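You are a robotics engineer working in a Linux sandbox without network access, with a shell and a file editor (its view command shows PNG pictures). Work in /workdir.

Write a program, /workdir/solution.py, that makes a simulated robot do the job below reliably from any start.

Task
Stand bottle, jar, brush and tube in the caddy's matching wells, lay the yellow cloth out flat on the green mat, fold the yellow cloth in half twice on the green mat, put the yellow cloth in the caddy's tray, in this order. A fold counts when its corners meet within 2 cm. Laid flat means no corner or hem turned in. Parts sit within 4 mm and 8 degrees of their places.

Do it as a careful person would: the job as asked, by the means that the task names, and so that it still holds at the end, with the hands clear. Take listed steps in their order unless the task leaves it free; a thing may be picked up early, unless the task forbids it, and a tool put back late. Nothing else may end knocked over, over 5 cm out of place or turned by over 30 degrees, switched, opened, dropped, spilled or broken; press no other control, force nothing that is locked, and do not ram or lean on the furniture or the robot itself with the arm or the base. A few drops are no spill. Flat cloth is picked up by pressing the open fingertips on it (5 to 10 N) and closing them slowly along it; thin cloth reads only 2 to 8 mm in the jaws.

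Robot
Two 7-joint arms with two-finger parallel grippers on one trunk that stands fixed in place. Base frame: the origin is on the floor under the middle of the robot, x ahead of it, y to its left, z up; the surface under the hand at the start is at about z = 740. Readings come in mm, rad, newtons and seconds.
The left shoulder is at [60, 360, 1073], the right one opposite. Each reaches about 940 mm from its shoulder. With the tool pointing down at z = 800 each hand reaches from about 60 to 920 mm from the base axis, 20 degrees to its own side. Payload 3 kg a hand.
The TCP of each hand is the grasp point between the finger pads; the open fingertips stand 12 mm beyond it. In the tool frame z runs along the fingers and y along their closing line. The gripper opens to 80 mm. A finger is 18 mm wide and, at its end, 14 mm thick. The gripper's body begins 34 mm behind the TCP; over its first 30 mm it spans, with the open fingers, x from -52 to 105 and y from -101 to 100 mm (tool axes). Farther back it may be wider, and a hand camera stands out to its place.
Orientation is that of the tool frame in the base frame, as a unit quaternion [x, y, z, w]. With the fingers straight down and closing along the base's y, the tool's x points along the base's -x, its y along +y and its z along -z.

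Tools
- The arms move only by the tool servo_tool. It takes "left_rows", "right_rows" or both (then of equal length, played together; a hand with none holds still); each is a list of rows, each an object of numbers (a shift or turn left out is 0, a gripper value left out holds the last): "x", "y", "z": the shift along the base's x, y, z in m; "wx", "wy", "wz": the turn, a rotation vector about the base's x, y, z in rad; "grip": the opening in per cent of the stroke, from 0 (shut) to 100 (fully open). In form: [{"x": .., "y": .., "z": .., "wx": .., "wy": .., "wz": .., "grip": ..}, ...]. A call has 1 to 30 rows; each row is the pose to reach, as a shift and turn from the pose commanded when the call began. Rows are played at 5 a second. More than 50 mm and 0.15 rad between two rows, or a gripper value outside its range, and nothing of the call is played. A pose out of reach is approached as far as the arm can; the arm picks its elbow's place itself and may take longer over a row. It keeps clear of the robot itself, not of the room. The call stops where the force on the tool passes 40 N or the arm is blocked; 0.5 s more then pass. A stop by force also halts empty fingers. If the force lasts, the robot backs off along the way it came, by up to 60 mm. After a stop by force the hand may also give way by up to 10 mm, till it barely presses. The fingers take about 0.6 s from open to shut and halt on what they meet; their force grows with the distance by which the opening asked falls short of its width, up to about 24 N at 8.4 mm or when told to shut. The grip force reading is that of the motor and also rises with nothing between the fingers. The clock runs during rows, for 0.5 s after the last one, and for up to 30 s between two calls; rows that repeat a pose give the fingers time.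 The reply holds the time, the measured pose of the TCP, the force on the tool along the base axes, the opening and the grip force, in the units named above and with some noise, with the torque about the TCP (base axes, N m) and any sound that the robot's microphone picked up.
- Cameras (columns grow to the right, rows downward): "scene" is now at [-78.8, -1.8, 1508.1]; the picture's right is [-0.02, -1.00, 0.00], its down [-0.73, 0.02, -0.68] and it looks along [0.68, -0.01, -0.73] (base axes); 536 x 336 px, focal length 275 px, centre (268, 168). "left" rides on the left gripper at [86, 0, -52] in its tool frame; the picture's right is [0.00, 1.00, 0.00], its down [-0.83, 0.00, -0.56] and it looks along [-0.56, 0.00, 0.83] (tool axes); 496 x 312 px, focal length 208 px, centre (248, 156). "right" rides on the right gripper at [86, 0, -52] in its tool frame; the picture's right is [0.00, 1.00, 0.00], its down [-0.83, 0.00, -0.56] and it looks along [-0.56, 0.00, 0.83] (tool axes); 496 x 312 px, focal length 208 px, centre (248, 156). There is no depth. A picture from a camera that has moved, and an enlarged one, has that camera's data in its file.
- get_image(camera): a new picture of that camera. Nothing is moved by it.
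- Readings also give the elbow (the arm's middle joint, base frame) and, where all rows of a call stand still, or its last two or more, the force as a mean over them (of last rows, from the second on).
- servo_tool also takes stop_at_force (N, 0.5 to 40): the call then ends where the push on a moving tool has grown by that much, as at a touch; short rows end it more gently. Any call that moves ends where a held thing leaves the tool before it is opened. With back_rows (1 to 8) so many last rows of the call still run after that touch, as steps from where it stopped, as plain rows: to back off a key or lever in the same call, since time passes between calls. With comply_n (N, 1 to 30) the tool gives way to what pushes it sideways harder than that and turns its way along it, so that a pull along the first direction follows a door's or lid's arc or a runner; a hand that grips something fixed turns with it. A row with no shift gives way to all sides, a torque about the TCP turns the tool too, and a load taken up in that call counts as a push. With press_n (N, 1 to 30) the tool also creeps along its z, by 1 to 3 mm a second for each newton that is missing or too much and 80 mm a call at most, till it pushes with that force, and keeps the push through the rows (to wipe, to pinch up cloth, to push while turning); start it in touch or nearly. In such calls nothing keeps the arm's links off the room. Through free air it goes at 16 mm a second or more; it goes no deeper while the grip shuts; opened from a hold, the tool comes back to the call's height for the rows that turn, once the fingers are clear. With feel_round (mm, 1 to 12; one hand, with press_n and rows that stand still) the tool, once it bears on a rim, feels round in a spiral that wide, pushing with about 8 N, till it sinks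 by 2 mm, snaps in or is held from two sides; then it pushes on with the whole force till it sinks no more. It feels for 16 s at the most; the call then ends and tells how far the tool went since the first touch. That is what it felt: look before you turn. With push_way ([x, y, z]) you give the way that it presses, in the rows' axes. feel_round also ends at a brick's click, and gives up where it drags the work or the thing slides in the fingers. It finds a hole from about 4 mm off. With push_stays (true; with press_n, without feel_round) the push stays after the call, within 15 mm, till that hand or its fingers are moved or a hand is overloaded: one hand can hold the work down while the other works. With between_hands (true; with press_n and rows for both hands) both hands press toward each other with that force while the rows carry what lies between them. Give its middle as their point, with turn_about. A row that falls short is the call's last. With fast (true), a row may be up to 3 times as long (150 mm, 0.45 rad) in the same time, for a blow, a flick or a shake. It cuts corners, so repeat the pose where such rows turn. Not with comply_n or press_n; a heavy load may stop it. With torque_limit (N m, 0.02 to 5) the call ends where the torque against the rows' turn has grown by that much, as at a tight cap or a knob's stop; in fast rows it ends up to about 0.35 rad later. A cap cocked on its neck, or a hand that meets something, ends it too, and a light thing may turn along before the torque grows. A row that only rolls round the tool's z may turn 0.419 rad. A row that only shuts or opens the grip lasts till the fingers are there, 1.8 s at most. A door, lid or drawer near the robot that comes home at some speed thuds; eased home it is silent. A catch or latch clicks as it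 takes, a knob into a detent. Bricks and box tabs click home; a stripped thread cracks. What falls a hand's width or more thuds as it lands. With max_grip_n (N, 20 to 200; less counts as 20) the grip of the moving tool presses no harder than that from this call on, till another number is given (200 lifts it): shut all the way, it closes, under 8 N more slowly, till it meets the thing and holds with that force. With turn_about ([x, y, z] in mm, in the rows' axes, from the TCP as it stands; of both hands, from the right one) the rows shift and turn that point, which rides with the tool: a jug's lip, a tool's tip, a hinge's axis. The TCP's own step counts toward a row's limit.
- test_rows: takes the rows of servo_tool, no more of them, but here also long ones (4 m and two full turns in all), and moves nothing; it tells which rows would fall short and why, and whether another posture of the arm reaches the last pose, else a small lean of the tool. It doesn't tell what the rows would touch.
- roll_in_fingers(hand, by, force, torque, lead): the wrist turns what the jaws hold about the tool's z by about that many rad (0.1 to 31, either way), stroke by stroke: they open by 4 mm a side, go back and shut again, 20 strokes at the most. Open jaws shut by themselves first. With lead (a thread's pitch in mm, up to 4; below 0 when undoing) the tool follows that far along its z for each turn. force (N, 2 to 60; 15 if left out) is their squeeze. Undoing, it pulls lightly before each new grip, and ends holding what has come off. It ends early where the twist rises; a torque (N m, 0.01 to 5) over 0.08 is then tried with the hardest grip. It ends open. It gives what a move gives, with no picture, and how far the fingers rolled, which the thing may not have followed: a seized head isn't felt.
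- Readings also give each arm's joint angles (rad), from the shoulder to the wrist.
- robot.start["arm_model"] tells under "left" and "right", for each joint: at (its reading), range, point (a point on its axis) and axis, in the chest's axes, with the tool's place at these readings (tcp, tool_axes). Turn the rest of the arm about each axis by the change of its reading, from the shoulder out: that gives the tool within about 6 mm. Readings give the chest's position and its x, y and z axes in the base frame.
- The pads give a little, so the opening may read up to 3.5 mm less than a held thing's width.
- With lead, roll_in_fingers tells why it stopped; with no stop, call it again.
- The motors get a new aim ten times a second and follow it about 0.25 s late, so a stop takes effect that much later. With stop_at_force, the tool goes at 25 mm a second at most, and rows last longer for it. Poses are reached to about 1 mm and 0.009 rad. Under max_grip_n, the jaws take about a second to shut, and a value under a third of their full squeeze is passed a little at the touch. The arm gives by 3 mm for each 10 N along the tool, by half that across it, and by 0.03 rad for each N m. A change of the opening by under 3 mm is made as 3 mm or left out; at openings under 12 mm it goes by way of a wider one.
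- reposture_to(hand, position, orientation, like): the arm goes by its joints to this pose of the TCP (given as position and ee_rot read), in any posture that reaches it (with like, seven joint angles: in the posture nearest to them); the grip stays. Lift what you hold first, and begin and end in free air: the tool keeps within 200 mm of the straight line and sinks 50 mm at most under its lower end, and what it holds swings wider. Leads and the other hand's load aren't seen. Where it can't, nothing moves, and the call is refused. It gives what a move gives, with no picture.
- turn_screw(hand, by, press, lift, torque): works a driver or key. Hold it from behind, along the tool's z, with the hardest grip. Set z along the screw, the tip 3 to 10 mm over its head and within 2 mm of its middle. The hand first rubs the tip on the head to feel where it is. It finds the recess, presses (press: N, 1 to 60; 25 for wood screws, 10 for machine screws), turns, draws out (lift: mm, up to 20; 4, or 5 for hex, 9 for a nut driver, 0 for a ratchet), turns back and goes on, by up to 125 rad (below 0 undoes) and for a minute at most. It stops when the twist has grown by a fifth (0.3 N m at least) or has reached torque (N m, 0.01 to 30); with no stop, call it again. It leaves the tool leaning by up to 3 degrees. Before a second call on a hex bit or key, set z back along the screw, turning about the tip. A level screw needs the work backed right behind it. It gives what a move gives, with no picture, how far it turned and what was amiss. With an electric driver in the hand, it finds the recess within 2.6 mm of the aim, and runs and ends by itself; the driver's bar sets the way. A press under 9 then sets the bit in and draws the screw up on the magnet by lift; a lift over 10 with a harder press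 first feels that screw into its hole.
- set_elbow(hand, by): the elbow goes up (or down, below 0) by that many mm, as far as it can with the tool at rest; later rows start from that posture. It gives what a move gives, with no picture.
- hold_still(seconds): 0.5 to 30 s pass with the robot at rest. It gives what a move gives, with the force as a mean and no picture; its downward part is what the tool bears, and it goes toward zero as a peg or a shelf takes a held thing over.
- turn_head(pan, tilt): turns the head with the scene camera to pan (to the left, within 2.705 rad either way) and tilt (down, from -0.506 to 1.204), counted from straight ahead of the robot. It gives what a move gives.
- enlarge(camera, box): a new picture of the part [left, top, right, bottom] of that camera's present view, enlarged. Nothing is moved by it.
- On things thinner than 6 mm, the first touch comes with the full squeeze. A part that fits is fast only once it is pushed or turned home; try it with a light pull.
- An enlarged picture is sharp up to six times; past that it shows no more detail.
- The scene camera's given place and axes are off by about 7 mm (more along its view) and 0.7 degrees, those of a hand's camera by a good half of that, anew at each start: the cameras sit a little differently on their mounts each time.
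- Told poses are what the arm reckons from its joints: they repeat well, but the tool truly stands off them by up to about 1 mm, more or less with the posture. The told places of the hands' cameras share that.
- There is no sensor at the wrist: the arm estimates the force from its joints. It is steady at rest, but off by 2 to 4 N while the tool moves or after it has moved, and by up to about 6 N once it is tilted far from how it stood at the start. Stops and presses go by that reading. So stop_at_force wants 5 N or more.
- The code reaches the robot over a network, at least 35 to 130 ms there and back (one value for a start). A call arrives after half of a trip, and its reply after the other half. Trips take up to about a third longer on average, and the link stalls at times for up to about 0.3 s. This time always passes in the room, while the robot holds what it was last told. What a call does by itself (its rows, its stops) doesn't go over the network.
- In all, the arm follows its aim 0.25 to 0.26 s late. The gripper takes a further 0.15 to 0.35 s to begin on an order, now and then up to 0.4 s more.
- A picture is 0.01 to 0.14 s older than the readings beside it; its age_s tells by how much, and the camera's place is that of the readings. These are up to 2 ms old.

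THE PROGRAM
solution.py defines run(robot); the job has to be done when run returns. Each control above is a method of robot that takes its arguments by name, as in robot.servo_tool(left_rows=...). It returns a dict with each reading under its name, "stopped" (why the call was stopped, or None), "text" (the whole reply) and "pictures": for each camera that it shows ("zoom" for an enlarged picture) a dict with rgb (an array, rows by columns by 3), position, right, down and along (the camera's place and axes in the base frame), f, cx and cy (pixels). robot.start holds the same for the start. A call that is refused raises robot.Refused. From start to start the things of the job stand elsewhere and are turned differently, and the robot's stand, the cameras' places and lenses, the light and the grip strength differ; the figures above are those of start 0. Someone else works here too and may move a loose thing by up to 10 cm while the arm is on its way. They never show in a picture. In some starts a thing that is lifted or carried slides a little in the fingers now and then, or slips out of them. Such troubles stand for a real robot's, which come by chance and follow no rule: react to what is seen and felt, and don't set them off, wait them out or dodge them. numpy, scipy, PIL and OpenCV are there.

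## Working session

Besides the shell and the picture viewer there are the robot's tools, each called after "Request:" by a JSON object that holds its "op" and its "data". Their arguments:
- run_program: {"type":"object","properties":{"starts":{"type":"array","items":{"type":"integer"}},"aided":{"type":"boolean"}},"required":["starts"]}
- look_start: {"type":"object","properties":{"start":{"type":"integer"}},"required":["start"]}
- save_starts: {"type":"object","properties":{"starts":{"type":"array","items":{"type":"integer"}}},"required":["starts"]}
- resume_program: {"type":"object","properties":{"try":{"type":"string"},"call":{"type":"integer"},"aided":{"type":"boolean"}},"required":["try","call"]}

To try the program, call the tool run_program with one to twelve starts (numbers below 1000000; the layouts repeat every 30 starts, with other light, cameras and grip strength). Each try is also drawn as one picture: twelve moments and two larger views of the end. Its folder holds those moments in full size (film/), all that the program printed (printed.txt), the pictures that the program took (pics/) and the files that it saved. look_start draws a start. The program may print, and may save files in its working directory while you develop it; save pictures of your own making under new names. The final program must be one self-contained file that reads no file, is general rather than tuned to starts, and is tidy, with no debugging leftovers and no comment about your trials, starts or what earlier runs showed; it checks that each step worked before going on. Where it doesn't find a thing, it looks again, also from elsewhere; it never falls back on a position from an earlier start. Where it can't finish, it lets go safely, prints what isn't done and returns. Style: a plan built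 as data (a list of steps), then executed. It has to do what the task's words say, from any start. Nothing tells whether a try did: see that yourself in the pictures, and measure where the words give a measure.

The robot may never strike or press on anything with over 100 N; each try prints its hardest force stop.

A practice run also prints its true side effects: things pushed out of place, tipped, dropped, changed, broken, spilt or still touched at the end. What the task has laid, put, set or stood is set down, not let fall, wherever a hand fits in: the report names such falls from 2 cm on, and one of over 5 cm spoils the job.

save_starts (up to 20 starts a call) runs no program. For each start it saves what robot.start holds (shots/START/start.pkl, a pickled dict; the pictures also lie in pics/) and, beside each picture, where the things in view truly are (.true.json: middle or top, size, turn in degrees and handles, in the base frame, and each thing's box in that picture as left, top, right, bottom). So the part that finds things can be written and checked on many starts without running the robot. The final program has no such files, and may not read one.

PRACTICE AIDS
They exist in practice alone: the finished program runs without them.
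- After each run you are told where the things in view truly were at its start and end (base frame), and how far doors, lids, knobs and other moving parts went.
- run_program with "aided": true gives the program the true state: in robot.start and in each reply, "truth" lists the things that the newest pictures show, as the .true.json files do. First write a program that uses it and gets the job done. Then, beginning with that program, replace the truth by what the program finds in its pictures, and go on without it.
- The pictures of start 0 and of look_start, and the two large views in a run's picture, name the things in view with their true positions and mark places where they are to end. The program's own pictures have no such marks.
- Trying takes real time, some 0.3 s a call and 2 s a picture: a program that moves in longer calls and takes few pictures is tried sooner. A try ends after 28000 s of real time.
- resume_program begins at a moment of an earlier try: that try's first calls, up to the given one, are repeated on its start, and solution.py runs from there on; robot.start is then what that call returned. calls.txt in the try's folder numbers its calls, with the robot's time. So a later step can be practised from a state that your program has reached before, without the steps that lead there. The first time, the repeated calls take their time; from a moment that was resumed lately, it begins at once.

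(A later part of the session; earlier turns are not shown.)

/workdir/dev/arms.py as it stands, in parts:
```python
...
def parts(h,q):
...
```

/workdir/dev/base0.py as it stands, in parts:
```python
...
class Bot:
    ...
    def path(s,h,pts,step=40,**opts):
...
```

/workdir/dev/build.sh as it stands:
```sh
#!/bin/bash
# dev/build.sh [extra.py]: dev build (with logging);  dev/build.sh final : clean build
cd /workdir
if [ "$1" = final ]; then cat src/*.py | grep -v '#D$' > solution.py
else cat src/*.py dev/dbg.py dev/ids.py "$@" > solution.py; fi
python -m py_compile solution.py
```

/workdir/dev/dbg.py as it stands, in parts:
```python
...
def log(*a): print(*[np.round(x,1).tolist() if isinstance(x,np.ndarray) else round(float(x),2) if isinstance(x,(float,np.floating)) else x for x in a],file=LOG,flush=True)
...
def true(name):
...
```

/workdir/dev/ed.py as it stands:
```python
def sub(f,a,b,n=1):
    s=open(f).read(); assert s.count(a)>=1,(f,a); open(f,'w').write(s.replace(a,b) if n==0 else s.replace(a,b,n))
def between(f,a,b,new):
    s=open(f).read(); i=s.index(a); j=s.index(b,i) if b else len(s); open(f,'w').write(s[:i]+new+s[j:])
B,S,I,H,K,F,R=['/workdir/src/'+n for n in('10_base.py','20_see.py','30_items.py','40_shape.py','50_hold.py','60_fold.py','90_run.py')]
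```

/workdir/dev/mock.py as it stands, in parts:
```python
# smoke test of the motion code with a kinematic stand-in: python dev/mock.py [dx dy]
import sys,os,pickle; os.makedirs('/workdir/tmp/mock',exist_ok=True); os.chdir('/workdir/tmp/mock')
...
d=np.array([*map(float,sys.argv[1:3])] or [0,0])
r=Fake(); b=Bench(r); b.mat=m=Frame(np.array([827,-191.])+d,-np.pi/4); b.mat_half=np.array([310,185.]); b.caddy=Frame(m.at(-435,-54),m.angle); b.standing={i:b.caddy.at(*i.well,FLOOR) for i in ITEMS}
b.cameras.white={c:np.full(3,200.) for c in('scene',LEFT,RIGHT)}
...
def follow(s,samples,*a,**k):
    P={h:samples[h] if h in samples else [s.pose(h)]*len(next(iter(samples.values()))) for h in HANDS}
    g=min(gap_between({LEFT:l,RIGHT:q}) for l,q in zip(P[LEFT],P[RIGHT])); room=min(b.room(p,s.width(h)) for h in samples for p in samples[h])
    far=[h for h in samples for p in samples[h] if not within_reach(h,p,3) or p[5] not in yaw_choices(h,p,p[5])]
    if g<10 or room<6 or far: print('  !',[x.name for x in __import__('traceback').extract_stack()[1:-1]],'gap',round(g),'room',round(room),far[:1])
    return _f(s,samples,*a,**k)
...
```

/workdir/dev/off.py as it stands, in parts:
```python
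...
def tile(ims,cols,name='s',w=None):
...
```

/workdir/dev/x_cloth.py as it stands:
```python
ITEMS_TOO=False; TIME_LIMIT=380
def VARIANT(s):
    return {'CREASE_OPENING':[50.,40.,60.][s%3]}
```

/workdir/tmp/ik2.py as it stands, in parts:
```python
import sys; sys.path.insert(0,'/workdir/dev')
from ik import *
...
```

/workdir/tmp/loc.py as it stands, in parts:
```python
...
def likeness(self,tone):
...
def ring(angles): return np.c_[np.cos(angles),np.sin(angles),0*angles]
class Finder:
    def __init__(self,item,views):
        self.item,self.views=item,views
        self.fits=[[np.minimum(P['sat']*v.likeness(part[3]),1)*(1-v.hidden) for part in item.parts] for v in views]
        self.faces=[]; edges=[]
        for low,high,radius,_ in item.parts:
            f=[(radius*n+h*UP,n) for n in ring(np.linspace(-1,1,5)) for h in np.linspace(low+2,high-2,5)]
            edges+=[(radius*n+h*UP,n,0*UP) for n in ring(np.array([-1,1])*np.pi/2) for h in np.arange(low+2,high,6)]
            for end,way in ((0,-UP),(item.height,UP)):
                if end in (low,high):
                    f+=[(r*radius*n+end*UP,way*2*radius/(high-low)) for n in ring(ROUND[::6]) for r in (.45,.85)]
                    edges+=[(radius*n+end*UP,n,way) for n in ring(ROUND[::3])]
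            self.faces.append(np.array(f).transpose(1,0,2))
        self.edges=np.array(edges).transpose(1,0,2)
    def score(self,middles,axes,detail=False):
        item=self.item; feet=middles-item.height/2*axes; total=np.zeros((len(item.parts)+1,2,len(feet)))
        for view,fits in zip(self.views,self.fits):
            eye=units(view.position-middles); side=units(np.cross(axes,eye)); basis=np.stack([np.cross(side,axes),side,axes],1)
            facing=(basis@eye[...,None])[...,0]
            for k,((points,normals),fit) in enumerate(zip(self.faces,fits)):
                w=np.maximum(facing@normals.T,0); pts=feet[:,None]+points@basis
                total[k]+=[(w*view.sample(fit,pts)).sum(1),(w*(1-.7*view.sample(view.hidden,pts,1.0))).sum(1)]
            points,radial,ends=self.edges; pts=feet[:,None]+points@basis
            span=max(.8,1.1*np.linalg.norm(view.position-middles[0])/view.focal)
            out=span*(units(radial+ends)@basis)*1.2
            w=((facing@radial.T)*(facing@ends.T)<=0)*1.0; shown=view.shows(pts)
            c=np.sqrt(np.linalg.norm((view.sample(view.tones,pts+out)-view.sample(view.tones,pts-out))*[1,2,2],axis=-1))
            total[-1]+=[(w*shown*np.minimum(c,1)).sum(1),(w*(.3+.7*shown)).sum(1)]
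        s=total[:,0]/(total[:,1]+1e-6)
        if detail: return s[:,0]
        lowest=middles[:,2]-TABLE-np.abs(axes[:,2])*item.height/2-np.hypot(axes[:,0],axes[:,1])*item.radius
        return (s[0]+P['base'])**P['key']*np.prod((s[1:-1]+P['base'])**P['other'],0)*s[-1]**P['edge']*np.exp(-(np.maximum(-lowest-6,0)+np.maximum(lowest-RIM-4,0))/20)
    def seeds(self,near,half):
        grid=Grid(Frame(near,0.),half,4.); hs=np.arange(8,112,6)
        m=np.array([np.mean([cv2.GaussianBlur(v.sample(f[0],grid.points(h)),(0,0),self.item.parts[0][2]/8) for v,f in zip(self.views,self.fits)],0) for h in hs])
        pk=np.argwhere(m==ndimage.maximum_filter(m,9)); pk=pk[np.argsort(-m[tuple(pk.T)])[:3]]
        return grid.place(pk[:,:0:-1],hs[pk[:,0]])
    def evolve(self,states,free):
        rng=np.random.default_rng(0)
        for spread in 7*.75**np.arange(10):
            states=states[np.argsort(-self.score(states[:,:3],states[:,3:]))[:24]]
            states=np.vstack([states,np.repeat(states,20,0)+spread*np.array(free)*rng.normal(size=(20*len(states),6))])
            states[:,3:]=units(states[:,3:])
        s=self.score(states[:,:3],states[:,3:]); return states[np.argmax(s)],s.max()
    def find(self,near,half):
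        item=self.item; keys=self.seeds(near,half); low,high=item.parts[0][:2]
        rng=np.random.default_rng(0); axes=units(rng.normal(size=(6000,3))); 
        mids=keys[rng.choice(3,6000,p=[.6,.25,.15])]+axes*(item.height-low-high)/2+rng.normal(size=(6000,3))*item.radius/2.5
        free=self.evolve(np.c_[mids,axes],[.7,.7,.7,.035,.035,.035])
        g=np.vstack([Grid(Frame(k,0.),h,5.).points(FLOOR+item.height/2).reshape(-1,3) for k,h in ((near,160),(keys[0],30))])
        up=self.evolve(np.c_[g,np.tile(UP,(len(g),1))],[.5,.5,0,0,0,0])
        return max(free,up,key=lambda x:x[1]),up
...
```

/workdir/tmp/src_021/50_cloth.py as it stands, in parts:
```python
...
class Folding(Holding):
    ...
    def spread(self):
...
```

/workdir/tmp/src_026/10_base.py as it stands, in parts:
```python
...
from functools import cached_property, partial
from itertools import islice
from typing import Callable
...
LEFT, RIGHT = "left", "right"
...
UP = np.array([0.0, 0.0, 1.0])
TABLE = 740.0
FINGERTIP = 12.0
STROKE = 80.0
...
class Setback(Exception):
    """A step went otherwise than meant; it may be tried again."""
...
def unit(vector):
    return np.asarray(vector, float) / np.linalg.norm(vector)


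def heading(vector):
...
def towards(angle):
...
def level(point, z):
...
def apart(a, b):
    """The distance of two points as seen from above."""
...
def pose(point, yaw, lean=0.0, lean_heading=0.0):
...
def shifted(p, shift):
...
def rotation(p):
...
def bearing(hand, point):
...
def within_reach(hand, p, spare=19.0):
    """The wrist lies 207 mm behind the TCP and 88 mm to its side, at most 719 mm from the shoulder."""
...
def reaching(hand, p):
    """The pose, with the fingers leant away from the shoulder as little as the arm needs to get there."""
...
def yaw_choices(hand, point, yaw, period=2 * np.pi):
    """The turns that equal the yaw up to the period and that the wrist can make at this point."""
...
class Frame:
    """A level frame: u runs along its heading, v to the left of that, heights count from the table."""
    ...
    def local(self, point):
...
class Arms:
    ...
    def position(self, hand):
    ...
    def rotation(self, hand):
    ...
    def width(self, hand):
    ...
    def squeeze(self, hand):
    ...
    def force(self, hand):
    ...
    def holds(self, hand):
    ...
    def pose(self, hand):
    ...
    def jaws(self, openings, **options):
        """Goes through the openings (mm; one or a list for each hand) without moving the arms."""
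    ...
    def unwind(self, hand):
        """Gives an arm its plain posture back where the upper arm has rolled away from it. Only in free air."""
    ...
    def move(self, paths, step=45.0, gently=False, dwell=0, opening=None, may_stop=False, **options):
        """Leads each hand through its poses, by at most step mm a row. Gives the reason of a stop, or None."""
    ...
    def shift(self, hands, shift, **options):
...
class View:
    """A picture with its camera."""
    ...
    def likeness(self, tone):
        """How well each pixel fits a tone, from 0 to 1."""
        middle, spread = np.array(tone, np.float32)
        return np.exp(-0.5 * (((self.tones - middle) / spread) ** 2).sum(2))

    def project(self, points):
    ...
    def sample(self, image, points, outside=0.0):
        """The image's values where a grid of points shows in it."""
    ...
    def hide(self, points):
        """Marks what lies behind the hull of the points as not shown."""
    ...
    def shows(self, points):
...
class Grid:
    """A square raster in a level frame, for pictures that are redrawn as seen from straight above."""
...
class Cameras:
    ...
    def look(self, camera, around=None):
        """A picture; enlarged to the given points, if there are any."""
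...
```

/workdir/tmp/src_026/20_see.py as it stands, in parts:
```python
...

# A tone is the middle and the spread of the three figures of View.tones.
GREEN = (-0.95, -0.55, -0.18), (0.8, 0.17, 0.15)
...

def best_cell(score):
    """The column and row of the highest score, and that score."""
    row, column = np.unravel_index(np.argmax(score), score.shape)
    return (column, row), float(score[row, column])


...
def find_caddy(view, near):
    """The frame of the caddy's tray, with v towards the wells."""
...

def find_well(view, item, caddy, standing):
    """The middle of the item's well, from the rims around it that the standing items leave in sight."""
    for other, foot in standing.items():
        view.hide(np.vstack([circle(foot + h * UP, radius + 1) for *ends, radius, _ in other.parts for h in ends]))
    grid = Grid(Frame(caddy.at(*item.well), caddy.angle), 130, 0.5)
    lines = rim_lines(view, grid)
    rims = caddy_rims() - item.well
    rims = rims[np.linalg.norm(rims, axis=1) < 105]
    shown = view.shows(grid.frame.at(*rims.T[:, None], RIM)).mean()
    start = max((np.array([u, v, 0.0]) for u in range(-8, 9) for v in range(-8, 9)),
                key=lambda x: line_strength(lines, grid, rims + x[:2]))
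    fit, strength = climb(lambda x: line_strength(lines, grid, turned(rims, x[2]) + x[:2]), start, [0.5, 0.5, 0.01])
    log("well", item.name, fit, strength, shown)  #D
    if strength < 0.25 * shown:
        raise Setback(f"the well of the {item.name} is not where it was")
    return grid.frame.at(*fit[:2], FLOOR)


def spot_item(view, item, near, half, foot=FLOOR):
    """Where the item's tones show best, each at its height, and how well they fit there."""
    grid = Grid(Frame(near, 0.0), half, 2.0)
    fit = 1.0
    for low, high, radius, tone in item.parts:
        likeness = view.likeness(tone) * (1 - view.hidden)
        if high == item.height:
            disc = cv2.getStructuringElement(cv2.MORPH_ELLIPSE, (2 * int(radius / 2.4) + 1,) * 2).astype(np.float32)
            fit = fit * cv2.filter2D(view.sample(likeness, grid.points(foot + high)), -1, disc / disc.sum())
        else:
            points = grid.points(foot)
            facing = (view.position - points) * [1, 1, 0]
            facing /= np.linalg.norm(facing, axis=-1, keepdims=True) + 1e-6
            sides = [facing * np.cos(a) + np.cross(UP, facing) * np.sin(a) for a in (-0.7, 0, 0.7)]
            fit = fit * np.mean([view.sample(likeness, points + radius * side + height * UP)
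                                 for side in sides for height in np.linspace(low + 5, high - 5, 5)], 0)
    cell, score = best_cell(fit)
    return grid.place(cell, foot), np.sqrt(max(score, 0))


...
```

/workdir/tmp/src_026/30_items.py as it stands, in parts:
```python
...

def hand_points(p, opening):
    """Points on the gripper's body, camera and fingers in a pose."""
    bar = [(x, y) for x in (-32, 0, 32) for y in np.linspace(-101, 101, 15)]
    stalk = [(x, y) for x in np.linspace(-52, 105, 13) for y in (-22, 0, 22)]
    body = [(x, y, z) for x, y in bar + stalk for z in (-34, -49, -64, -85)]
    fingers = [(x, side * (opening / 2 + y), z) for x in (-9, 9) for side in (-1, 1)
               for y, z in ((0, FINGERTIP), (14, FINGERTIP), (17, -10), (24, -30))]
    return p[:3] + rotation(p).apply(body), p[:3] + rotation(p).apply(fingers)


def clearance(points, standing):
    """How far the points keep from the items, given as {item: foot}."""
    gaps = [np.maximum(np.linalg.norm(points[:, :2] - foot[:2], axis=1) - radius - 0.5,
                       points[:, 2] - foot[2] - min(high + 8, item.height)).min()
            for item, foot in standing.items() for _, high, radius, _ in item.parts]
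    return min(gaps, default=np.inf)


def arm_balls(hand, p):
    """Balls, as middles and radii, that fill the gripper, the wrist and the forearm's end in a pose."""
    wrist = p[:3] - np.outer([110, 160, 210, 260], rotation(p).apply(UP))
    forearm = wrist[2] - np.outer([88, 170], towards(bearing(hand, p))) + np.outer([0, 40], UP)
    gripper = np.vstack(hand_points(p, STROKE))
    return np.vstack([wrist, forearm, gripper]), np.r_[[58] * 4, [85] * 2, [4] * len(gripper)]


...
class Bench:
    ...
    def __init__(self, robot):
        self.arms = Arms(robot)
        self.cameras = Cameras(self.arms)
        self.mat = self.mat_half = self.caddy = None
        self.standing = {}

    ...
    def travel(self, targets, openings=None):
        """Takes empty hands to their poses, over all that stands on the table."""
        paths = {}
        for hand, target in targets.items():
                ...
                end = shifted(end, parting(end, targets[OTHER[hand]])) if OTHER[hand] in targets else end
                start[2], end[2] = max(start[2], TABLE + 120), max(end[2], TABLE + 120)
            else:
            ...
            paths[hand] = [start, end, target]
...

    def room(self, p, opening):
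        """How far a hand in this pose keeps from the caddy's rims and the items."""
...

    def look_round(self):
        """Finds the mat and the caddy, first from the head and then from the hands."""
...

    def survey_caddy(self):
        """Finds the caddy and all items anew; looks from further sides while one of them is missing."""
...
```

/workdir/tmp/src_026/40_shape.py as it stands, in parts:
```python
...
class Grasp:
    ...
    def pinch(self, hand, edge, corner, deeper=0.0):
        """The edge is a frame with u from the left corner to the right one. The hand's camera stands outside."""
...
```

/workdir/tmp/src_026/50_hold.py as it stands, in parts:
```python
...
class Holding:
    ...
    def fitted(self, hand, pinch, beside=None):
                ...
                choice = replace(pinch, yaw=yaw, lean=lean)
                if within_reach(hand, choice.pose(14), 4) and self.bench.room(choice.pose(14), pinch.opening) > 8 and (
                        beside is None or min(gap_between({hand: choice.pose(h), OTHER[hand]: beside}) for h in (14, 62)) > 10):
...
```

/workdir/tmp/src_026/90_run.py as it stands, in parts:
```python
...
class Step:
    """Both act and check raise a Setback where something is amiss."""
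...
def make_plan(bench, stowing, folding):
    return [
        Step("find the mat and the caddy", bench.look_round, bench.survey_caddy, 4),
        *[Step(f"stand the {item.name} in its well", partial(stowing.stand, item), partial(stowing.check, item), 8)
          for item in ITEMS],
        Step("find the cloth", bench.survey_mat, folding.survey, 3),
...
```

```bash
cd /workdir; python - <<'E'
import sys; sys.path.insert(0,'/workdir/dev')
from ed import *
sub(B,'''    return np.asarray(vector, float) / np.linalg.norm(vector)
''','''    return np.asarray(vector, float) / (np.linalg.norm(vector, axis=-1, keepdims=True) + 1e-9)
''')
sub(B,'''        middle, spread = np.array(tone, np.float32)
        return np.exp(-0.5 * (((self.tones - middle) / spread) ** 2).sum(2))
''','''        shaded, lit, spread = np.array(tone, np.float32)
        offset, way = (self.tones - shaded) / spread, (lit - shaded) / spread
        nearest = np.clip(offset @ way / (way @ way), 0, 1)[..., None] * way
        return np.exp(-0.5 * ((offset - nearest) ** 2).sum(2))
''')
between(S,'# A tone is','def best_cell','''# A tone gives the three figures of View.tones in the shade and in the light, and their spread.
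GREEN = (-1.1, -0.55, -0.18), (-0.8, -0.55, -0.18), (0.75, 0.17, 0.15)
SLATE = (-0.55, -0.06, 0.08), (-0.35, -0.06, 0.08), (0.2, 0.04, 0.04)
BLUE = (-1.4, -0.3, 0.36), (-0.6, -0.44, 0.52), (0.45, 0.09, 0.09)
MILKY = (-0.9, -0.015, 0.0), (0.15, -0.01, 0.03), (0.25, 0.03, 0.03)
AMBER = (-1.6, 0.22, -0.18), (-0.85, 0.39, -0.7), (0.35, 0.06, 0.09)
CHARCOAL = (-1.9, 0.0, 0.05), (-1.0, -0.03, 0.07), (0.25, 0.045, 0.045)
RED = (-1.5, 0.85, 0.04), (-0.7, 1.0, -0.05), (0.4, 0.22, 0.1)
BRISTLE = (-2.0, 0.16, -0.17), (-1.0, 0.17, -0.18), (0.3, 0.06, 0.07)
PALE_BLUE = (-1.0, -0.28, 0.17), (0.05, -0.22, 0.15), (0.3, 0.06, 0.04)
WHITE = (-0.5, -0.03, 0.04), (0.25, -0.01, 0.03), (0.2, 0.03, 0.03)

FLOOR, RIM = 4.0, 22.0
TRAY_HALF = 108.5
CADDY_MIDDLE, CADDY_HALF = (0.0, 35.0), (110.0, 145.0)
ROUND = np.linspace(0, 2 * np.pi, 48, endpoint=False)


@dataclass(frozen=True)
class Item:
    """A round thing. Heights count from its foot; its well is given in the tray's frame."""
    name: str
    parts: tuple        # (lower height, upper height, radius, tone), the most telling part first
    grip_height: float
    side_grips: tuple   # the heights at which it can be gripped while it lies
    sway: float         # let go with this tilt, it settles upright
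    well: tuple
    well_radius: float

    @property
    def height(self):
        return max(part[1] for part in self.parts)

    @property
    def radius(self):
        return max(part[2] for part in self.parts)


BOTTLE = Item("bottle", ((73, 88, 10.3, BLUE), (0, 64, 18.0, MILKY)), 59, (54, 42, 28), 0.14, (-83.0, 145.0), 21.6)
JAR = Item("jar", ((0, 33, 21.5, AMBER), (33, 43, 22.0, CHARCOAL)), 40, (32, 24, 16), 0.42, (-19.2, 145.0), 25.7)
BRUSH = Item("brush", ((0, 43, 13.8, RED), (52, 78, 12.0, BRISTLE)), 44, (33, 24, 14), 0.14, (41.6, 145.0), 17.7)
TUBE = Item("tube", ((0, 23, 10.7, PALE_BLUE), (23, 57, 10.7, PALE_BLUE), (57, 69, 11.0, WHITE)),
            57, (57, 46, 32, 18), 0.05, (90.6, 145.0), 14.3)
ITEMS = (BOTTLE, JAR, BRUSH, TUBE)


def circle(centre, radius):
    return np.asarray(centre, float) + radius * np.stack([np.cos(ROUND), np.sin(ROUND), 0 * ROUND], -1)[:, :len(centre)]


@dataclass
class Body:
    """An item where it stands or lies."""
    item: Item
    foot: np.ndarray
    axis: np.ndarray

    def at(self, height):
        return self.foot + height * self.axis

    @property
    def middle(self):
        return self.at(self.item.height / 2)

    @property
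    def tilt(self):
        return float(np.arccos(np.clip(self.axis[2], -1, 1)))

    @property
    def stands(self):
        """Whether it stands upright on the table or the caddy's floor."""
        return self.tilt < 0.01 and self.foot[2] < TABLE + (FLOOR + RIM) / 2

    @cached_property
    def outline(self):
        turn = Rotation.from_rotvec(self.tilt * np.cross(UP, towards(heading(self.axis))))
        return self.foot + turn.apply(np.vstack([circle(height * UP, radius)[::3]
                                                 for *ends, radius, _ in self.item.parts for height in ends]))

    @property
    def bottom(self):
        return self.outline[:, 2].min() - TABLE

    def distance(self, points):
        along = (points - self.foot) @ self.axis
        aside = np.linalg.norm(np.cross(points - self.foot, self.axis), axis=-1)
        return min(np.max([aside - radius, -along, along - min(high + 9, self.item.height)], 0).min()
                   for _, high, radius, _ in self.item.parts)

    def carried(self, start, end):
        """Where it gets to in a hand that goes from one pose to the other."""
        turn = rotation(end) * rotation(start).inv()
        return Body(self.item, end[:3] + turn.apply(self.foot - start[:3]), turn.apply(self.axis))


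''')
sub(S,'''def find_well(view, item, caddy, standing):
    """The middle of the item's well, from the rims around it that the standing items leave in sight."""
    for other, foot in standing.items():
        view.hide(np.vstack([circle(foot + h * UP, radius + 1) for *ends, radius, _ in other.parts for h in ends]))
''','''def find_well(view, item, caddy, bodies):
    """The middle of the item's well, from the rims around it that the bodies leave in sight."""
    for body in bodies:
        view.hide(body.outline)
''')
between(S,'def spot_item',None,'''class Finder:
    """Finds an item in pictures by its tones and edges. A guess is the item's middle followed by its axis."""

    def __init__(self, item, views):
        self.item, self.views = item, views
        self.fits = [[np.minimum(1.5 * view.likeness(tone), 1) * (1 - view.hidden) for *_, tone in item.parts]
                     for view in views]
        self.faces, edges = [], []
        ring = circle(np.zeros(3), 1.0)
        for low, high, radius, _ in item.parts:
            face = [(radius * way + h * UP, way) for way in ring[-8::4].tolist() + ring[:9:4].tolist()
                    for way in [np.array(way)] for h in np.linspace(low + 2, high - 2, 5)]
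            edges += [(radius * way + h * UP, way, 0 * UP) for way in ring[12::24] for h in np.arange(low + 2, high, 6)]
            for end, outward in ((0, -UP), (item.height, UP)):
                if end in (low, high):
                    face += [(share * radius * way + end * UP, outward * 2 * radius / (high - low))
                             for way in ring[::6] for share in (0.45, 0.85)]
                    edges += [(radius * way + end * UP, way, outward) for way in ring[::3]]
            self.faces.append(np.swapaxes(face, 0, 1))
        self.edges = np.swapaxes(edges, 0, 1)

    def anywhere(self, near, half):
        """The item as it stands or lies about that place, or None."""
        rng = np.random.default_rng(0)
        low, high, *_ = self.item.parts[0]
        peaks, axes = self._peaks(near, half), unit(rng.normal(size=(6000, 3)))
        middles = (rng.choice(peaks, len(axes), p=[0.6, 0.25, 0.15]) + axes * (self.item.height - low - high) / 2
                   + rng.normal(size=axes.shape) * self.item.radius / 2.5)
        free, free_score = self._improve(np.c_[middles, axes], [5, 5, 5, 0.25, 0.25, 0.25])
        guesses = [self._upright_guesses(near, 160, FLOOR), self._upright_guesses(peaks[0], 30, FLOOR), np.r_[free.middle, UP]]
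        upright, upright_score = self._improve(np.vstack(guesses), [4, 4, 4, 0, 0, 0])
        log(" found", self.item.name, free.middle, round(np.degrees(free.tilt)), round(np.degrees(heading(free.axis))), free_score, "up", upright.foot, upright_score / free_score, true(self.item.name))  #D
        if max(free_score, upright_score) < 0.17:
            return None
        return upright if upright_score > 0.88 * free_score else free

    def standing(self, foot, half):
        """The item as it stands about that foot and as high, or None."""
        body, score = self._improve(self._upright_guesses(foot, half, foot[2] - TABLE), [3, 3, 0, 0, 0, 0])
        log(" stands", self.item.name, body.foot, score, true(self.item.name))  #D
        return body if score > 0.17 else None

    def _upright_guesses(self, near, half, foot):
        middles = Grid(Frame(near, 0.0), half, 5.0).points(foot + self.item.height / 2).reshape(-1, 3)
        return np.c_[middles, np.tile(UP, (len(middles), 1))]

    def _peaks(self, near, half):
        """The three places in the room where all pictures show most of the first part's tone."""
        grid, heights = Grid(Frame(near, 0.0), half, 4.0), np.arange(8, 112, 6)
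        room = np.array([cv2.GaussianBlur(sum(view.sample(fits[0], grid.points(height))
                                              for view, fits in zip(self.views, self.fits)), (0, 0), self.item.parts[0][2] / 8)
                         for height in heights])
        peaks = np.argwhere(room == ndimage.maximum_filter(room, 9))
        peaks = peaks[np.argsort(-room[tuple(peaks.T)])[:3]]
        return grid.place(peaks[:, :0:-1], heights[peaks[:, 0]])

    def _improve(self, guesses, spread):
        """Varies the best guesses less and less; gives the body of the very best one and its score."""
        rng = np.random.default_rng(0)
        for share in 0.75 ** np.arange(10):
            best = guesses[np.argsort(-self._scores(guesses))[:24]]
            guesses = np.vstack([best, np.repeat(best, 20, 0) + share * rng.normal(0, spread, (20 * len(best), 6))])
            guesses[:, 3:] = unit(guesses[:, 3:])
        scores = self._scores(guesses)
        middle, axis = guesses[np.argmax(scores)].reshape(2, 3)
        return Body(self.item, middle - self.item.height / 2 * axis, axis), scores.max()

    def _scores(self, guesses):
        middles, axes = guesses[:, :3], guesses[:, 3:]
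        sums = sum(self._evidence(view, fits, middles, axes) for view, fits in zip(self.views, self.fits))
        telling, *others, edges = sums[:, 0] / (sums[:, 1] + 1e-6)
        bottoms = (middles[:, 2] - TABLE - np.abs(axes[:, 2]) * self.item.height / 2
                   - np.hypot(axes[:, 0], axes[:, 1]) * self.item.radius)
        resting = np.exp(-np.abs(bottoms - np.clip(bottoms, -6, RIM + 4)) / 20)
        return (telling + 0.2) ** 0.7 * np.prod(np.add(others, 0.2), 0) ** 0.5 * edges ** 1.5 * resting

    def _evidence(self, view, fits, middles, axes):
        """For each part's tone and for the edges: what speaks for each guess in one picture, and how much could."""
        feet, eye = (middles - self.item.height / 2 * axes)[:, None], unit(view.position - middles)
        side = unit(np.cross(axes, eye))
        frames = np.stack([np.cross(side, axes), side, axes], 1)
        facing = (frames @ eye[..., None])[..., 0]
        evidence = []
        for (points, normals), fit in zip(self.faces, fits):
            weights, points = np.maximum(facing @ normals.T, 0), feet + points @ frames
            evidence.append((weights * view.sample(fit, points), weights * (0.3 + 0.7 * view.shows(points))))
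        points, sideways, endways = self.edges
        weights, points = (facing @ sideways.T) * (facing @ endways.T) <= 0, feet + points @ frames
        step = max(1.0, 1.3 * np.linalg.norm(view.position - middles[0]) / view.focal) * unit(sideways + endways) @ frames
        change = (view.sample(view.tones, points + step) - view.sample(view.tones, points - step)) * [1, 2, 2]
        contrast, shown = np.minimum(np.linalg.norm(change, axis=-1), 1) ** 0.5, view.shows(points)
        evidence.append((weights * shown * contrast, weights * (0.3 + 0.7 * shown)))
        return np.array([np.sum(pair, -1) for pair in evidence])


''')
sub(S,'''            face = [(radius * way + h * UP, way) for way in ring[-8::4].tolist() + ring[:9:4].tolist()
                    for way in [np.array(way)] for h in np.linspace(low + 2, high - 2, 5)]
''','''            face = [(radius * way + h * UP, way) for way in ring[[-8, -4, 0, 4, 8]] for h in np.linspace(low + 2, high - 2, 5)]
''')
sub(I,'''               for y, z in ((0, FINGERTIP), (14, FINGERTIP), (17, -10), (24, -30))]''','''               for y, z in (*((y, FINGERTIP) for y in np.linspace(0, 14, 5)), (17, -10), (24, -30))]''')
sub(I,"for x in (-9, 9) for side","for x in (-9, -3, 3, 9) for side")
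between(I,'def clearance','def arm_balls','''def clearance(points, bodies):
    return min((body.distance(points) for body in bodies), default=np.inf)


''')
sub(I,"self.standing = {}","self.bodies = {}")
sub(I,"max(start[2], TABLE + 120), max(end[2], TABLE + 120)","max(start[2], TABLE + OVER_ALL), max(end[2], TABLE + OVER_ALL)")
sub(I,"def hand_points(p","OVER_ALL = 130.0\n\n\ndef hand_points(p")
between(I,'    def room(','    def look_round','''    def from_rims(self, points):
        """How far each point is from the tray's walls and the row of wells, as seen from above."""
        outside = (np.abs(self.caddy.local(points) - CADDY_MIDDLE) - CADDY_HALF).max(-1)
        return np.maximum(outside, TRAY_HALF - 3 - np.abs(self.caddy.local(points)).max(-1))

    def ground(self, points):
        """The height of the caddy's floor or of the table under each point."""
        return np.where((np.abs(self.caddy.local(points) - CADDY_MIDDLE) < CADDY_HALF).all(-1), FLOOR, 0.0)

    def others(self, item=None):
        return [body for body in self.bodies.values() if body.item is not item]

    def room(self, points, item=None):
        """How far the points keep from the caddy's rims and from the items but one."""
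        over_rims = np.maximum(self.from_rims(points), points[..., 2] - TABLE - RIM)
        return min(clearance(points, self.others(item)), over_rims.min())

''')
between(I,'    def survey_caddy',None,'''    def views_of(self, place, height):
        """Pictures of a place from three sides."""
        yaws, views = bearing(LEFT, place) + np.array([1.1, -0.3, -1.7]), []
        for yaw in yaws if self.arms.yaw[LEFT] > yaws[1] else yaws[::-1]:
            self.travel({LEFT: reaching(LEFT, pose(level(place, TABLE + height) - (0.5 * height - 60) * towards(yaw), yaw))})
            self.arms.unwind(LEFT)
            views.append(self.cameras.look(LEFT))
        return views

    def survey_caddy(self):
        """Finds the caddy and the items anew; looks around the caddy for an item that is missing."""
        self.bodies = {}
        for number, place in enumerate(((0, 45), (0, 280), (240, 120), (-100, 200))):
            views = self.views_of(self.caddy.at(*place), 240)
            if number == 0:
                self.caddy = find_caddy(views[1], self.caddy.origin)
            found = [Finder(item, views).anywhere(self.caddy.at(*place), 300) for item in ITEMS if item not in self.bodies]
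            self.bodies.update({body.item: body for body in found if body})
            if all(found):
                return
        raise Setback(f"the {next(item for item in ITEMS if item not in self.bodies).name} is not in sight")


# ---------------------------------------------------------------- standing the items in their wells

OVER_RIMS = RIM + 12.0


class Stowing:
    """Moves the items into their wells, with the left hand. What has fallen over is first stood up on the table."""

    def __init__(self, bench):
        self.bench, self.arms, self.cameras = bench, bench.arms, bench.cameras

    def is_stowed(self, item):
        body = self.bench.bodies.get(item)
        return body is not None and body.stands and apart(body.foot, self.bench.caddy.at(*item.well)) < 12

    def check(self, last):
        self.bench.survey_caddy()
        for item in ITEMS[:ITEMS.index(last) + 1]:
            if not self.is_stowed(item):
                raise Setback(f"the {item.name} does not stand in its well")

    def stand(self, item):
        """Does what brings the item nearer to its well, from how all items stand or lie."""
        if len(self.bench.bodies) < len(ITEMS):
            self.bench.survey_caddy()
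        fallen = [body for body in self.bench.others() if not body.stands]
        try:
            if fallen:
                self._raise(max(fallen, key=lambda body: body.middle[2]).item)
            elif not self.is_stowed(item):
                self._stow(item)
        finally:
            self._let_go()

    def _stow(self, item):
        bench, foot = self.bench, self.bench.bodies[item].foot
        attitude = self._attitude(item, foot)
        bench.travel({LEFT: np.r_[bench.caddy.at(*item.well, OVER_ALL), attitude]})
        well = find_well(self.cameras.look(LEFT), item, bench.caddy, bench.others())
        bench.travel({LEFT: np.r_[level(foot, TABLE + OVER_ALL), attitude]})
        body = Finder(item, [self.cameras.look(LEFT)]).standing(level(foot, TABLE + bench.ground(foot)), 110)
        if body is None or apart(body.foot, foot) > 12:
            raise Setback(f"the {item.name} is no longer where it stood")
        start, end = (np.r_[place + item.grip_height * UP, attitude] for place in (body.foot, well))
        self._pick(item, start)
        self._carry(body, start, end)
        self._lower(shifted(end, -2 * UP))
        log(" down", item.name, self.arms.position(LEFT) - end[:3], self.arms.force(LEFT))  #D
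        if self.arms.position(LEFT)[2] > end[2] + 0.7 * (RIM - FLOOR):
            self._carry(Body(item, level(well, TABLE + RIM), UP), self.arms.pose(LEFT), start)
            raise Setback(f"the {item.name} met the rim of its well")

    def _attitude(self, item, foot):
        """The turn and lean of the hand that keep it clear of the other items, at both ends of the way."""
        caddy, ranked = self.bench.caddy, []
        places = [place + item.grip_height * UP for place in (foot, caddy.at(*item.well, FLOOR))]
        for yaw in set(yaw_choices(LEFT, places[0], caddy.angle, np.pi / 12)) & set(yaw_choices(LEFT, places[1], caddy.angle, np.pi / 12)):
            for lean in (0.0, 0.26, -0.26, 0.45, -0.45):
                grips = [pose(place, yaw, lean, yaw) for place in places]
                if all(within_reach(LEFT, p) for p in grips):
                    room = min(self._room(p, Body(item, p[:3] - item.grip_height * UP, UP)) for p in grips)
                    ranked.append((room > 2, min(room, 10) - 4 * abs(lean) - 0.7 * abs(yaw - caddy.angle), grips[0][3:]))
        fits, _, attitude = max(ranked, key=lambda entry: entry[:2], default=(False, 0, None))
        log("attitude", item.name, fits, _, attitude)  #D
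        if not fits:
            raise Setback(f"there is no room to grip the {item.name}")
        return attitude

    def _room(self, p, body):
        """How far the open hand in this pose about the body keeps from all that it must not touch."""
        gripper, fingers = hand_points(p, self._opening(body.item))
        points = np.vstack([gripper, fingers])
        over_ground = points[:, 2] - TABLE - self.bench.ground(points)
        return min(self.bench.room(points, body.item), body.distance(gripper) + 4,
                   over_ground[:len(gripper)].min(), 3 * over_ground.min())

    def _raise(self, item):
        """Stands a fallen item on the free table; lays it there, or rolls it clear, where the hand lacks room for that."""
        near = self.bench.bodies[item].middle
        body = Finder(item, self.bench.views_of(near, 170)).anywhere(near, 120)
        if body is None:
            raise Setback(f"the {item.name} is no longer where it lay")
        if body.stands:
            return
        spots = [self.bench.caddy.at(u, v) for v in (290, 340) for u in (0, 70, -50)]
        spot = max(spots, key=lambda spot: min(clearance(spot, self.bench.others(item)), 115))
        choices = list(self._handlings(body, spot))
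        if not choices:
            return self._roll_clear(body)
        _, start, end = max(choices, key=lambda choice: choice[0])
        log("ACT raise", item.name, _, start, end, round(np.degrees(body.carried(start, end).tilt)))  #D
        self.bench.travel({LEFT: np.r_[level(start, TABLE + OVER_ALL), start[3:]]})
        self._pick(item, start)
        self._carry(body, start, end)
        above = level(end, max(TABLE + 75, self.arms.position(LEFT)[2]))
        turned_round = pose(above, end[5], start[3:5] @ towards(start[5])[:2], end[5])
        self.arms.move({LEFT: [np.r_[above, start[3:]], turned_round, np.r_[above, end[3:]], shifted(end, 12 * UP)]}, step=20)
        self._lower(shifted(end, -7 * UP))

    def _handlings(self, body, spot):
        """Ranked pairs of poses: one that grips the body across its axis, and one that stands or lays it on the spot."""
        item, course = body.item, heading(body.axis)
        is_upright = body.tilt < 0.1
        for yaw, lean, height, short in product(yaw_choices(LEFT, body.middle, course, np.pi / 6 if is_upright else np.pi),
                                                np.arange(-0.6, 0.61, 0.1), item.side_grips + (item.grip_height,) * is_upright,
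                                                (0, 3, 6, 8)):
            start = pose(body.at(height), yaw, lean, yaw)
            start[:3] -= short * rotation(start).apply(UP)
            room = self._room(start, body) if within_reach(LEFT, start) else 0
            if room < 2.5:
                continue
            tilt = body.tilt * np.cos(yaw - course)
            for kept, merit in (*((np.clip(tilt, -share * item.sway, share * item.sway), 12 - 3 * share) for share in (0, 0.5, 1)),
                                (np.copysign(np.pi / 2, tilt), 0)):
                end_lean = lean + tilt - kept
                end_yaw = bearing(LEFT, spot) + (1.45 if merit else 0.4 - np.pi * (tilt > 0))
                end = pose(spot, end_yaw, end_lean, end_yaw)
                end[2] -= body.carried(start, end).bottom
                end_room = self._room(end, body.carried(start, end)) if abs(end_lean) < 1.35 and within_reach(LEFT, end) else 0
                if end_room > 4:
                    yield merit + min(room, 7) + min(end_room, 12) / 2 - short / 2 - 2 * abs(lean), start, end

    def _roll_clear(self, body):
        """Rolls a lying item under the shut fingertips, away from what it lies against."""
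        ranked = []
        for sign, turn, height in product((1, -1), (0, 0.5, 1, 1.5), body.item.side_grips[:2]):
            way = sign * towards(heading(body.axis) + np.pi / 2)
            top = body.at(height) + (body.item.radius + FINGERTIP) * UP - 6 * way
            for yaw in yaw_choices(LEFT, top, heading(body.axis) + turn * np.pi):
                start = pose(top, yaw)
                hand = np.vstack([part for t in (0, 20, 40) for part in hand_points(shifted(start, t * way), 0)])
                if within_reach(LEFT, start) and self.bench.room(hand, body.item) > 1.5:
                    ahead = np.linspace(body.foot, body.at(body.item.height), 6) + (body.item.radius + 12) * way
                    ranked.append((self.bench.room(ahead * [1, 1, 0] + (TABLE + 10) * UP, body.item) - 3 * (turn % 1), start, way))
        if not ranked:
            raise Setback(f"there is no room to grip the {body.item.name}")
        _, start, way = max(ranked, key=lambda entry: entry[0])
        log("ACT roll", body.item.name, _, start, way)  #D
        self.bench.travel({LEFT: np.r_[level(start, TABLE + OVER_ALL), start[3:]]}, {LEFT: 0})
        self.arms.move({LEFT: shifted(start, 12 * UP)}, step=20)
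        self._lower(shifted(start, -5 * UP))
        self.arms.shift([LEFT], 38 * way, step=4, press_n=6, may_stop=True)

    @staticmethod
    def _opening(item):
        return 2 * item.radius + 15

    def _pick(self, item, grip):
        self.arms.move({LEFT: [np.r_[level(grip, TABLE + OVER_ALL), grip[3:]], np.r_[level(grip, TABLE + 115), grip[3:]]]},
                       opening={LEFT: self._opening(item)}, dwell=2)
        self.arms.move({LEFT: grip}, step=5, stop_at_force=8, may_stop=True)
        if np.linalg.norm(self.arms.position(LEFT) - grip[:3]) > 5:
            raise Setback(f"the hand met something on its way to the {item.name}")
        self.arms.jaws({LEFT: [0, 0]})
        log(" grip", self.arms.width(LEFT), self.arms.squeeze(LEFT))  #D
        if not -6 < self.arms.width(LEFT) - 2 * item.radius < 3:
            raise Setback(f"the jaws did not close on the {item.name}")

    def _carry(self, body, start, end):
        """Takes the held body till the hand is over the end, as low and as straight as the rims and the items allow."""
        load = np.vstack([body.outline, *hand_points(start, 2 * body.item.radius)])
        vias = [level(self.bench.caddy.at(u, v), start[2]) for u in range(-90, 91, 30) for v in range(-75, 256, 30)]
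        vias = sorted(vias, key=lambda via: apart(start, via) + apart(via, end))[:40]
        for least, via in product((FLOOR + 6, OVER_RIMS, 65, 105), [(start[:3] + end[:3]) / 2, *vias]):
            track = np.r_[np.linspace(start[:3], via, 15), np.linspace(via, end[:3], 15)[1:]]
            shifts = (track - start[:3]) * [1, 1, 0]
            needs = np.maximum(least, OVER_RIMS * (self.bench.from_rims(body.outline + shifts[:, None]).min(1) < 12))
            heights = (needs - np.linalg.norm(shifts - shifts[:, None], axis=2)).max(1)
            shifts[:, 2] = np.maximum(heights - body.bottom, 6)
            if clearance(load + shifts[:, None], self.bench.others(body.item)) > 7:
                break
        log(" way", least, self.bench.caddy.local(via), shifts[::4, 2])  #D
        self.arms.move({LEFT: [shifted(start, shift) for shift in shifts]}, step=20, gently=True, dwell=1)

    def _lower(self, p):
        self.arms.move({LEFT: p}, step=4, stop_at_force=6, may_stop=True)
        self.has_landed = True

    def _let_go(self):
        """Sets down what the hand still holds, opens it and lifts it clear."""
        p = self.arms.pose(LEFT)
        if self.arms.height(LEFT) < OVER_ALL - 10:
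            if self.arms.holds(LEFT) and not self.has_landed:
                self._lower(np.r_[level(p, TABLE + 20), p[3:]])
            if self.arms.holds(LEFT):
                self.arms.jaws({LEFT: np.minimum(self.arms.width(LEFT) + np.array([5, 10, 15, 15]), STROKE)})
            self.arms.move({LEFT: np.r_[level(p, TABLE + OVER_ALL), p[3:]]}, step=25)


''')
sub(B,"from itertools import islice","from itertools import islice, product")
sub(K,"self.bench.room(choice.pose(14), pinch.opening) > 8 and (","self.bench.room(np.vstack(hand_points(choice.pose(14), pinch.opening))) > 8 and (")
E
grep -n "has_landed\|nearest_yaw\|standing" src/*.py | cut -c1-140
```

```text
src/20_see.py:228:    def standing(self, foot, half):
src/30_items.py:158:# ---------------------------------------------------------------- standing the items in their wells
src/30_items.py:198:        body = Finder(item, [self.cameras.look(LEFT)]).standing(level(foot, TABLE + bench.ground(foot)), 110)
src/30_items.py:334:        self.has_landed = True
src/30_items.py:340:            if self.arms.holds(LEFT) and not self.has_landed:
```

```bash
cd /workdir; python - <<'E'
import sys; sys.path.insert(0,'/workdir/dev')
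from ed import *
sub(I,'''        finally:
            self._let_go()
''','''        except Exception:
            if self.arms.holds(LEFT):
                self._lower(shifted(self.arms.pose(LEFT), (14 - self.arms.height(LEFT)) * UP))
            raise
        finally:
            self._release()
''')
sub(I,"        self.has_landed = True\n","")
between(I,"    def _let_go(self)",None,'''    def _release(self):
        """Opens the hand, if it holds something, and lifts it clear."""
        if self.arms.holds(LEFT):
            self.arms.jaws({LEFT: np.minimum(self.arms.width(LEFT) + np.array([5, 10, 15, 15]), STROKE)})
        if self.arms.height(LEFT) < OVER_ALL - 10:
            self.arms.shift([LEFT], (OVER_ALL - self.arms.height(LEFT)) * UP, step=25)


''')
between(I,"        for yaw, lean, height, short in product(","            tilt = body.tilt * np.cos",'''        yaws = yaw_choices(LEFT, body.middle, course, np.pi / 6 if is_upright else np.pi)
        heights = (item.grip_height,) if is_upright else item.side_grips
        for yaw, lean, height, short in product(yaws, np.arange(-0.6, 0.61, 0.1), heights, (0, 4, 7)):
            start = pose(body.at(height), yaw, lean, yaw)
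            start[:3] -= short * rotation(start).apply(UP)
            room = self._room(start, body) if within_reach(LEFT, start) else 0
            if room < 2.5:
                continue
''')
sub(R,'''partial(stowing.check, item), 8)
          for item in ITEMS],''','''partial(stowing.check, item),
               tries=12, builds_on_last=item is not ITEMS[0]) for item in ITEMS],''')
sub(R,'''        Step("find the mat and the caddy", bench.look_round, bench.survey_caddy, 4),''','''        Step("find the mat, the caddy and the items", bench.look_round, bench.survey_caddy, 4),''')
s=open('dev/mock.py').read()
s=s.replace("b.standing={i:b.caddy.at(*i.well,FLOOR) for i in ITEMS}","b.bodies={i:Body(i,b.caddy.at(*i.well,FLOOR),UP) for i in ITEMS}").replace("b.room(p,s.width(h))","b.room(np.vstack(hand_points(p,s.width(h))))")
open('dev/mock.py','w').write(s)
E
cat > tmp/loc2.py <<'E'
import sys,time; sys.path.insert(0,'/workdir/dev')
from sets import *
L=[]
def log(*a): L.append(a)
import off; off.log=log; off.true=lambda n:None
def tr(v,name):
    for t in v.truth or []:
        if name in t['name'] and 'centre' in t: return t
for d in sorted(glob.glob('/workdir/runs/026_*')):
    o=[]; txt=open(d+'/log.txt').read()
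    for (n,name) in re.findall(r'^VIEW hover (\d+) (\w+)',txt,re.M):
        v=load(d+'/views/%03d.pkl'%int(n)); w=load(d+'/views/%03d.pkl'%(int(n)-1)); item=next(i for i in ITEMS if i.name==name); t=tr(v,name)
        if not t or t['tilt']>1: continue
        foot=level(t['centre'],744); b=Finder(item,[v]).standing(foot+[3,-4,0],110); c=tr(w,'cleaning caddy'); cf=Frame(np.array(c['centre']),np.radians(c['yaw'])); cf=Frame(cf.at(0,-35),cf.angle)
        bodies=[Body(i,level(tr(w,i.name)['centre'],744),UP) for i in ITEMS if tr(w,i.name) and tr(w,i.name)['tilt']<2]; sc=L[-1][3]
        try: e=find_well(w,item,cf,bodies)-cf.at(*item.well,FLOOR); st=L[-1][3:]
        except Setback: e=np.full(3,np.nan); st=L[-1][3:]
        R=Rotation.from_quat(v.state['left_ee_rot']).inv()
        o.append(f"{name[:3]} {R.apply(b.foot-foot)[:2] if b else None} s{sc:.2f} w{R.apply(e)[:2]} {st[0]/st[1]:.2f}")
    print(d[-7:],' | '.join(o))
E
dev/build.sh dev/x_cloth.py; python dev/mock.py | tail -3; python tmp/loc2.py
```

```text
fold2 228
tray 259
letgo2 327
_start0 bru [-0.6  0.7] s0.66 w[-0.1  0.9] 0.95 | bot [-1.2  1.3] s0.55 w[0.6 0.1] 0.92 | jar [0.8 1.3] s0.49 w[0.8 1.1] 0.71
_start1 bot [-1.5 -0.9] s0.48 w[ 0.4 -1.6] 0.87 | jar [ 84.  -87.9] s0.22 w[-0.3 -1.9] 0.82 | bru [-5.1 -1.7] s0.64 w[-1.2 -1.5] 0.89
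start11 tub [-0.3  0.5] s0.41 w[-0.4 -0. ] 0.89 | jar [ 1.6 -0.1] s0.30 w[ 2.2 -0.9] 0.80 | bot [-0.1  0.7] s0.55 w[ 1.3 -0.7] 0.91 | bru [-0.6 -0.4] s0.72 w[ 0.7 -0.7] 0.81
start13 tub [-1.2  0. ] s0.44 w[0.4 1.3] 0.89 | bru [-2.2 -0.4] s0.67 w[0.2 0. ] 0.79 | jar [-0.1  0.7] s0.40 w[1.5 0.3] 0.74 | bot [0.5 0.8] s0.51 w[1.3 0.8] 0.75
start14 bot [0.1 0.3] s0.47 w[ 0.5 -0.7] 0.86 | tub [-1.5  0.2] s0.31 w[ 0.  -0.5] 0.84 | bru [-2.1  0.5] s0.61 w[ 0.6 -0.4] 0.73 | jar [-0.  -0.2] s0.44 w[ 0.1 -0.4] 0.77
start17 bot [0.7 0.2] s0.52 w[1.4 0.2] 0.92 | bru [-1.9  0.4] s0.63 w[0.4 0.1] 0.93 | jar None s0.13 w[1.2 1.1] 0.63
start20 bot [0.1 0.5] s0.47 w[ 1.6 -1.4] 0.88 | jar [1.  0.5] s0.23 w[ 0.5 -0.6] 0.81 | bru [ 0.3 -0.3] s0.69 w[ 1.6 -2. ] 0.63
start24 bru [-1.6 -0.3] s0.70 w[0.3 0.5] 0.94 | jar [-0.1  1. ] s0.45 w[1.2 1. ] 0.92 | bot [-0.1 -1. ] s0.56 w[ 1.1 -0. ] 0.76
_start3 tub [-1.8 -1.1] s0.43 w[-0.7 -0.5] 0.89 | bru [-2.9 -0.5] s0.76 w[-0.6 -1.3] 0.88 | jar [-0.2  0.7] s0.31 w[ 0.2 -0.4] 0.81 | bot [-1.  -0.6] s0.52 w[ 0.3 -0.5] 0.71
_start6 bot [-0.3  0.8] s0.54 w[0.9 0.4] 0.92 | tub [-2.2  0.2] s0.41 w[0.3 0.8] 0.89 | jar [0.4 1.5] s0.52 w[0.5 0.7] 0.83 | bru [-0.6  1.2] s0.72 w[0.8 1.4] 0.83
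_start7 bot [-1.4  0.3] s0.52 w[ 1.1 -0.3] 0.91 | bru [-3.1 -0.8] s0.74 w[ 0.8 -0.5] 0.90 | jar [0.2 0.2] s0.51 w[ 1.4 -0.4] 0.91
_start8 tub [ 0.1 -0. ] s0.52 w[-0.4  0.4] 0.93 | jar [0.9 0.9] s0.28 w[ 1.3 -0.2] 0.91 | bru [-0.7  0.7] s0.73 w[0.1 0.6] 0.94 | bot [0.1 0.7] s0.68 w[1.2 0.3] 0.86
```

```bash
cd /workdir; cat > tmp/hov.py <<'E'
import sys,time; sys.path.insert(0,'/workdir/dev')
from sets import *
def tr(v,name):
    for t in v.truth or []:
        if name in t['name'] and 'centre' in t: return t
ims=[]
for a in sys.argv[1:]:
    s,name=a.split(':'); d=f'/workdir/runs/026_start{s}'; n=re.findall(rf'^VIEW hover (\d+) {name}',open(d+'/log.txt').read(),re.M)[0]
    v=load(d+'/views/%03d.pkl'%int(n)); item=next(i for i in ITEMS if i.name==name); t=tr(v,name); foot=level(t['centre'],744); c=v.project(t['centre']); k=2.5
    im=np.ascontiguousarray(np.clip(cv2.warpAffine(v.rgb,np.array([[k,0,200-k*(c[0]-.5)-.5],[0,k,200-k*(c[1]-.5)-.5]]),(400,400),flags=cv2.INTER_CUBIC)*1.4,0,255).astype(np.uint8))
    for lo,hi,r,_ in item.parts:
        for h in (lo,hi):
            for q in ((v.project(circle(foot+h*UP,r))-c)*k+200)[::2]: cv2.circle(im,tuple(map(int,q)),1,(0,255,0),-1)
    cv2.putText(im,a,(4,14),0,.45,(255,255,0),1); ims.append(im)
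tile(ims,4)
E
python tmp/hov.py 1:jar 17:jar 20:jar 0:jar 1:brush 7:brush 6:tube 7:bottle
```

```text
(no output)
```

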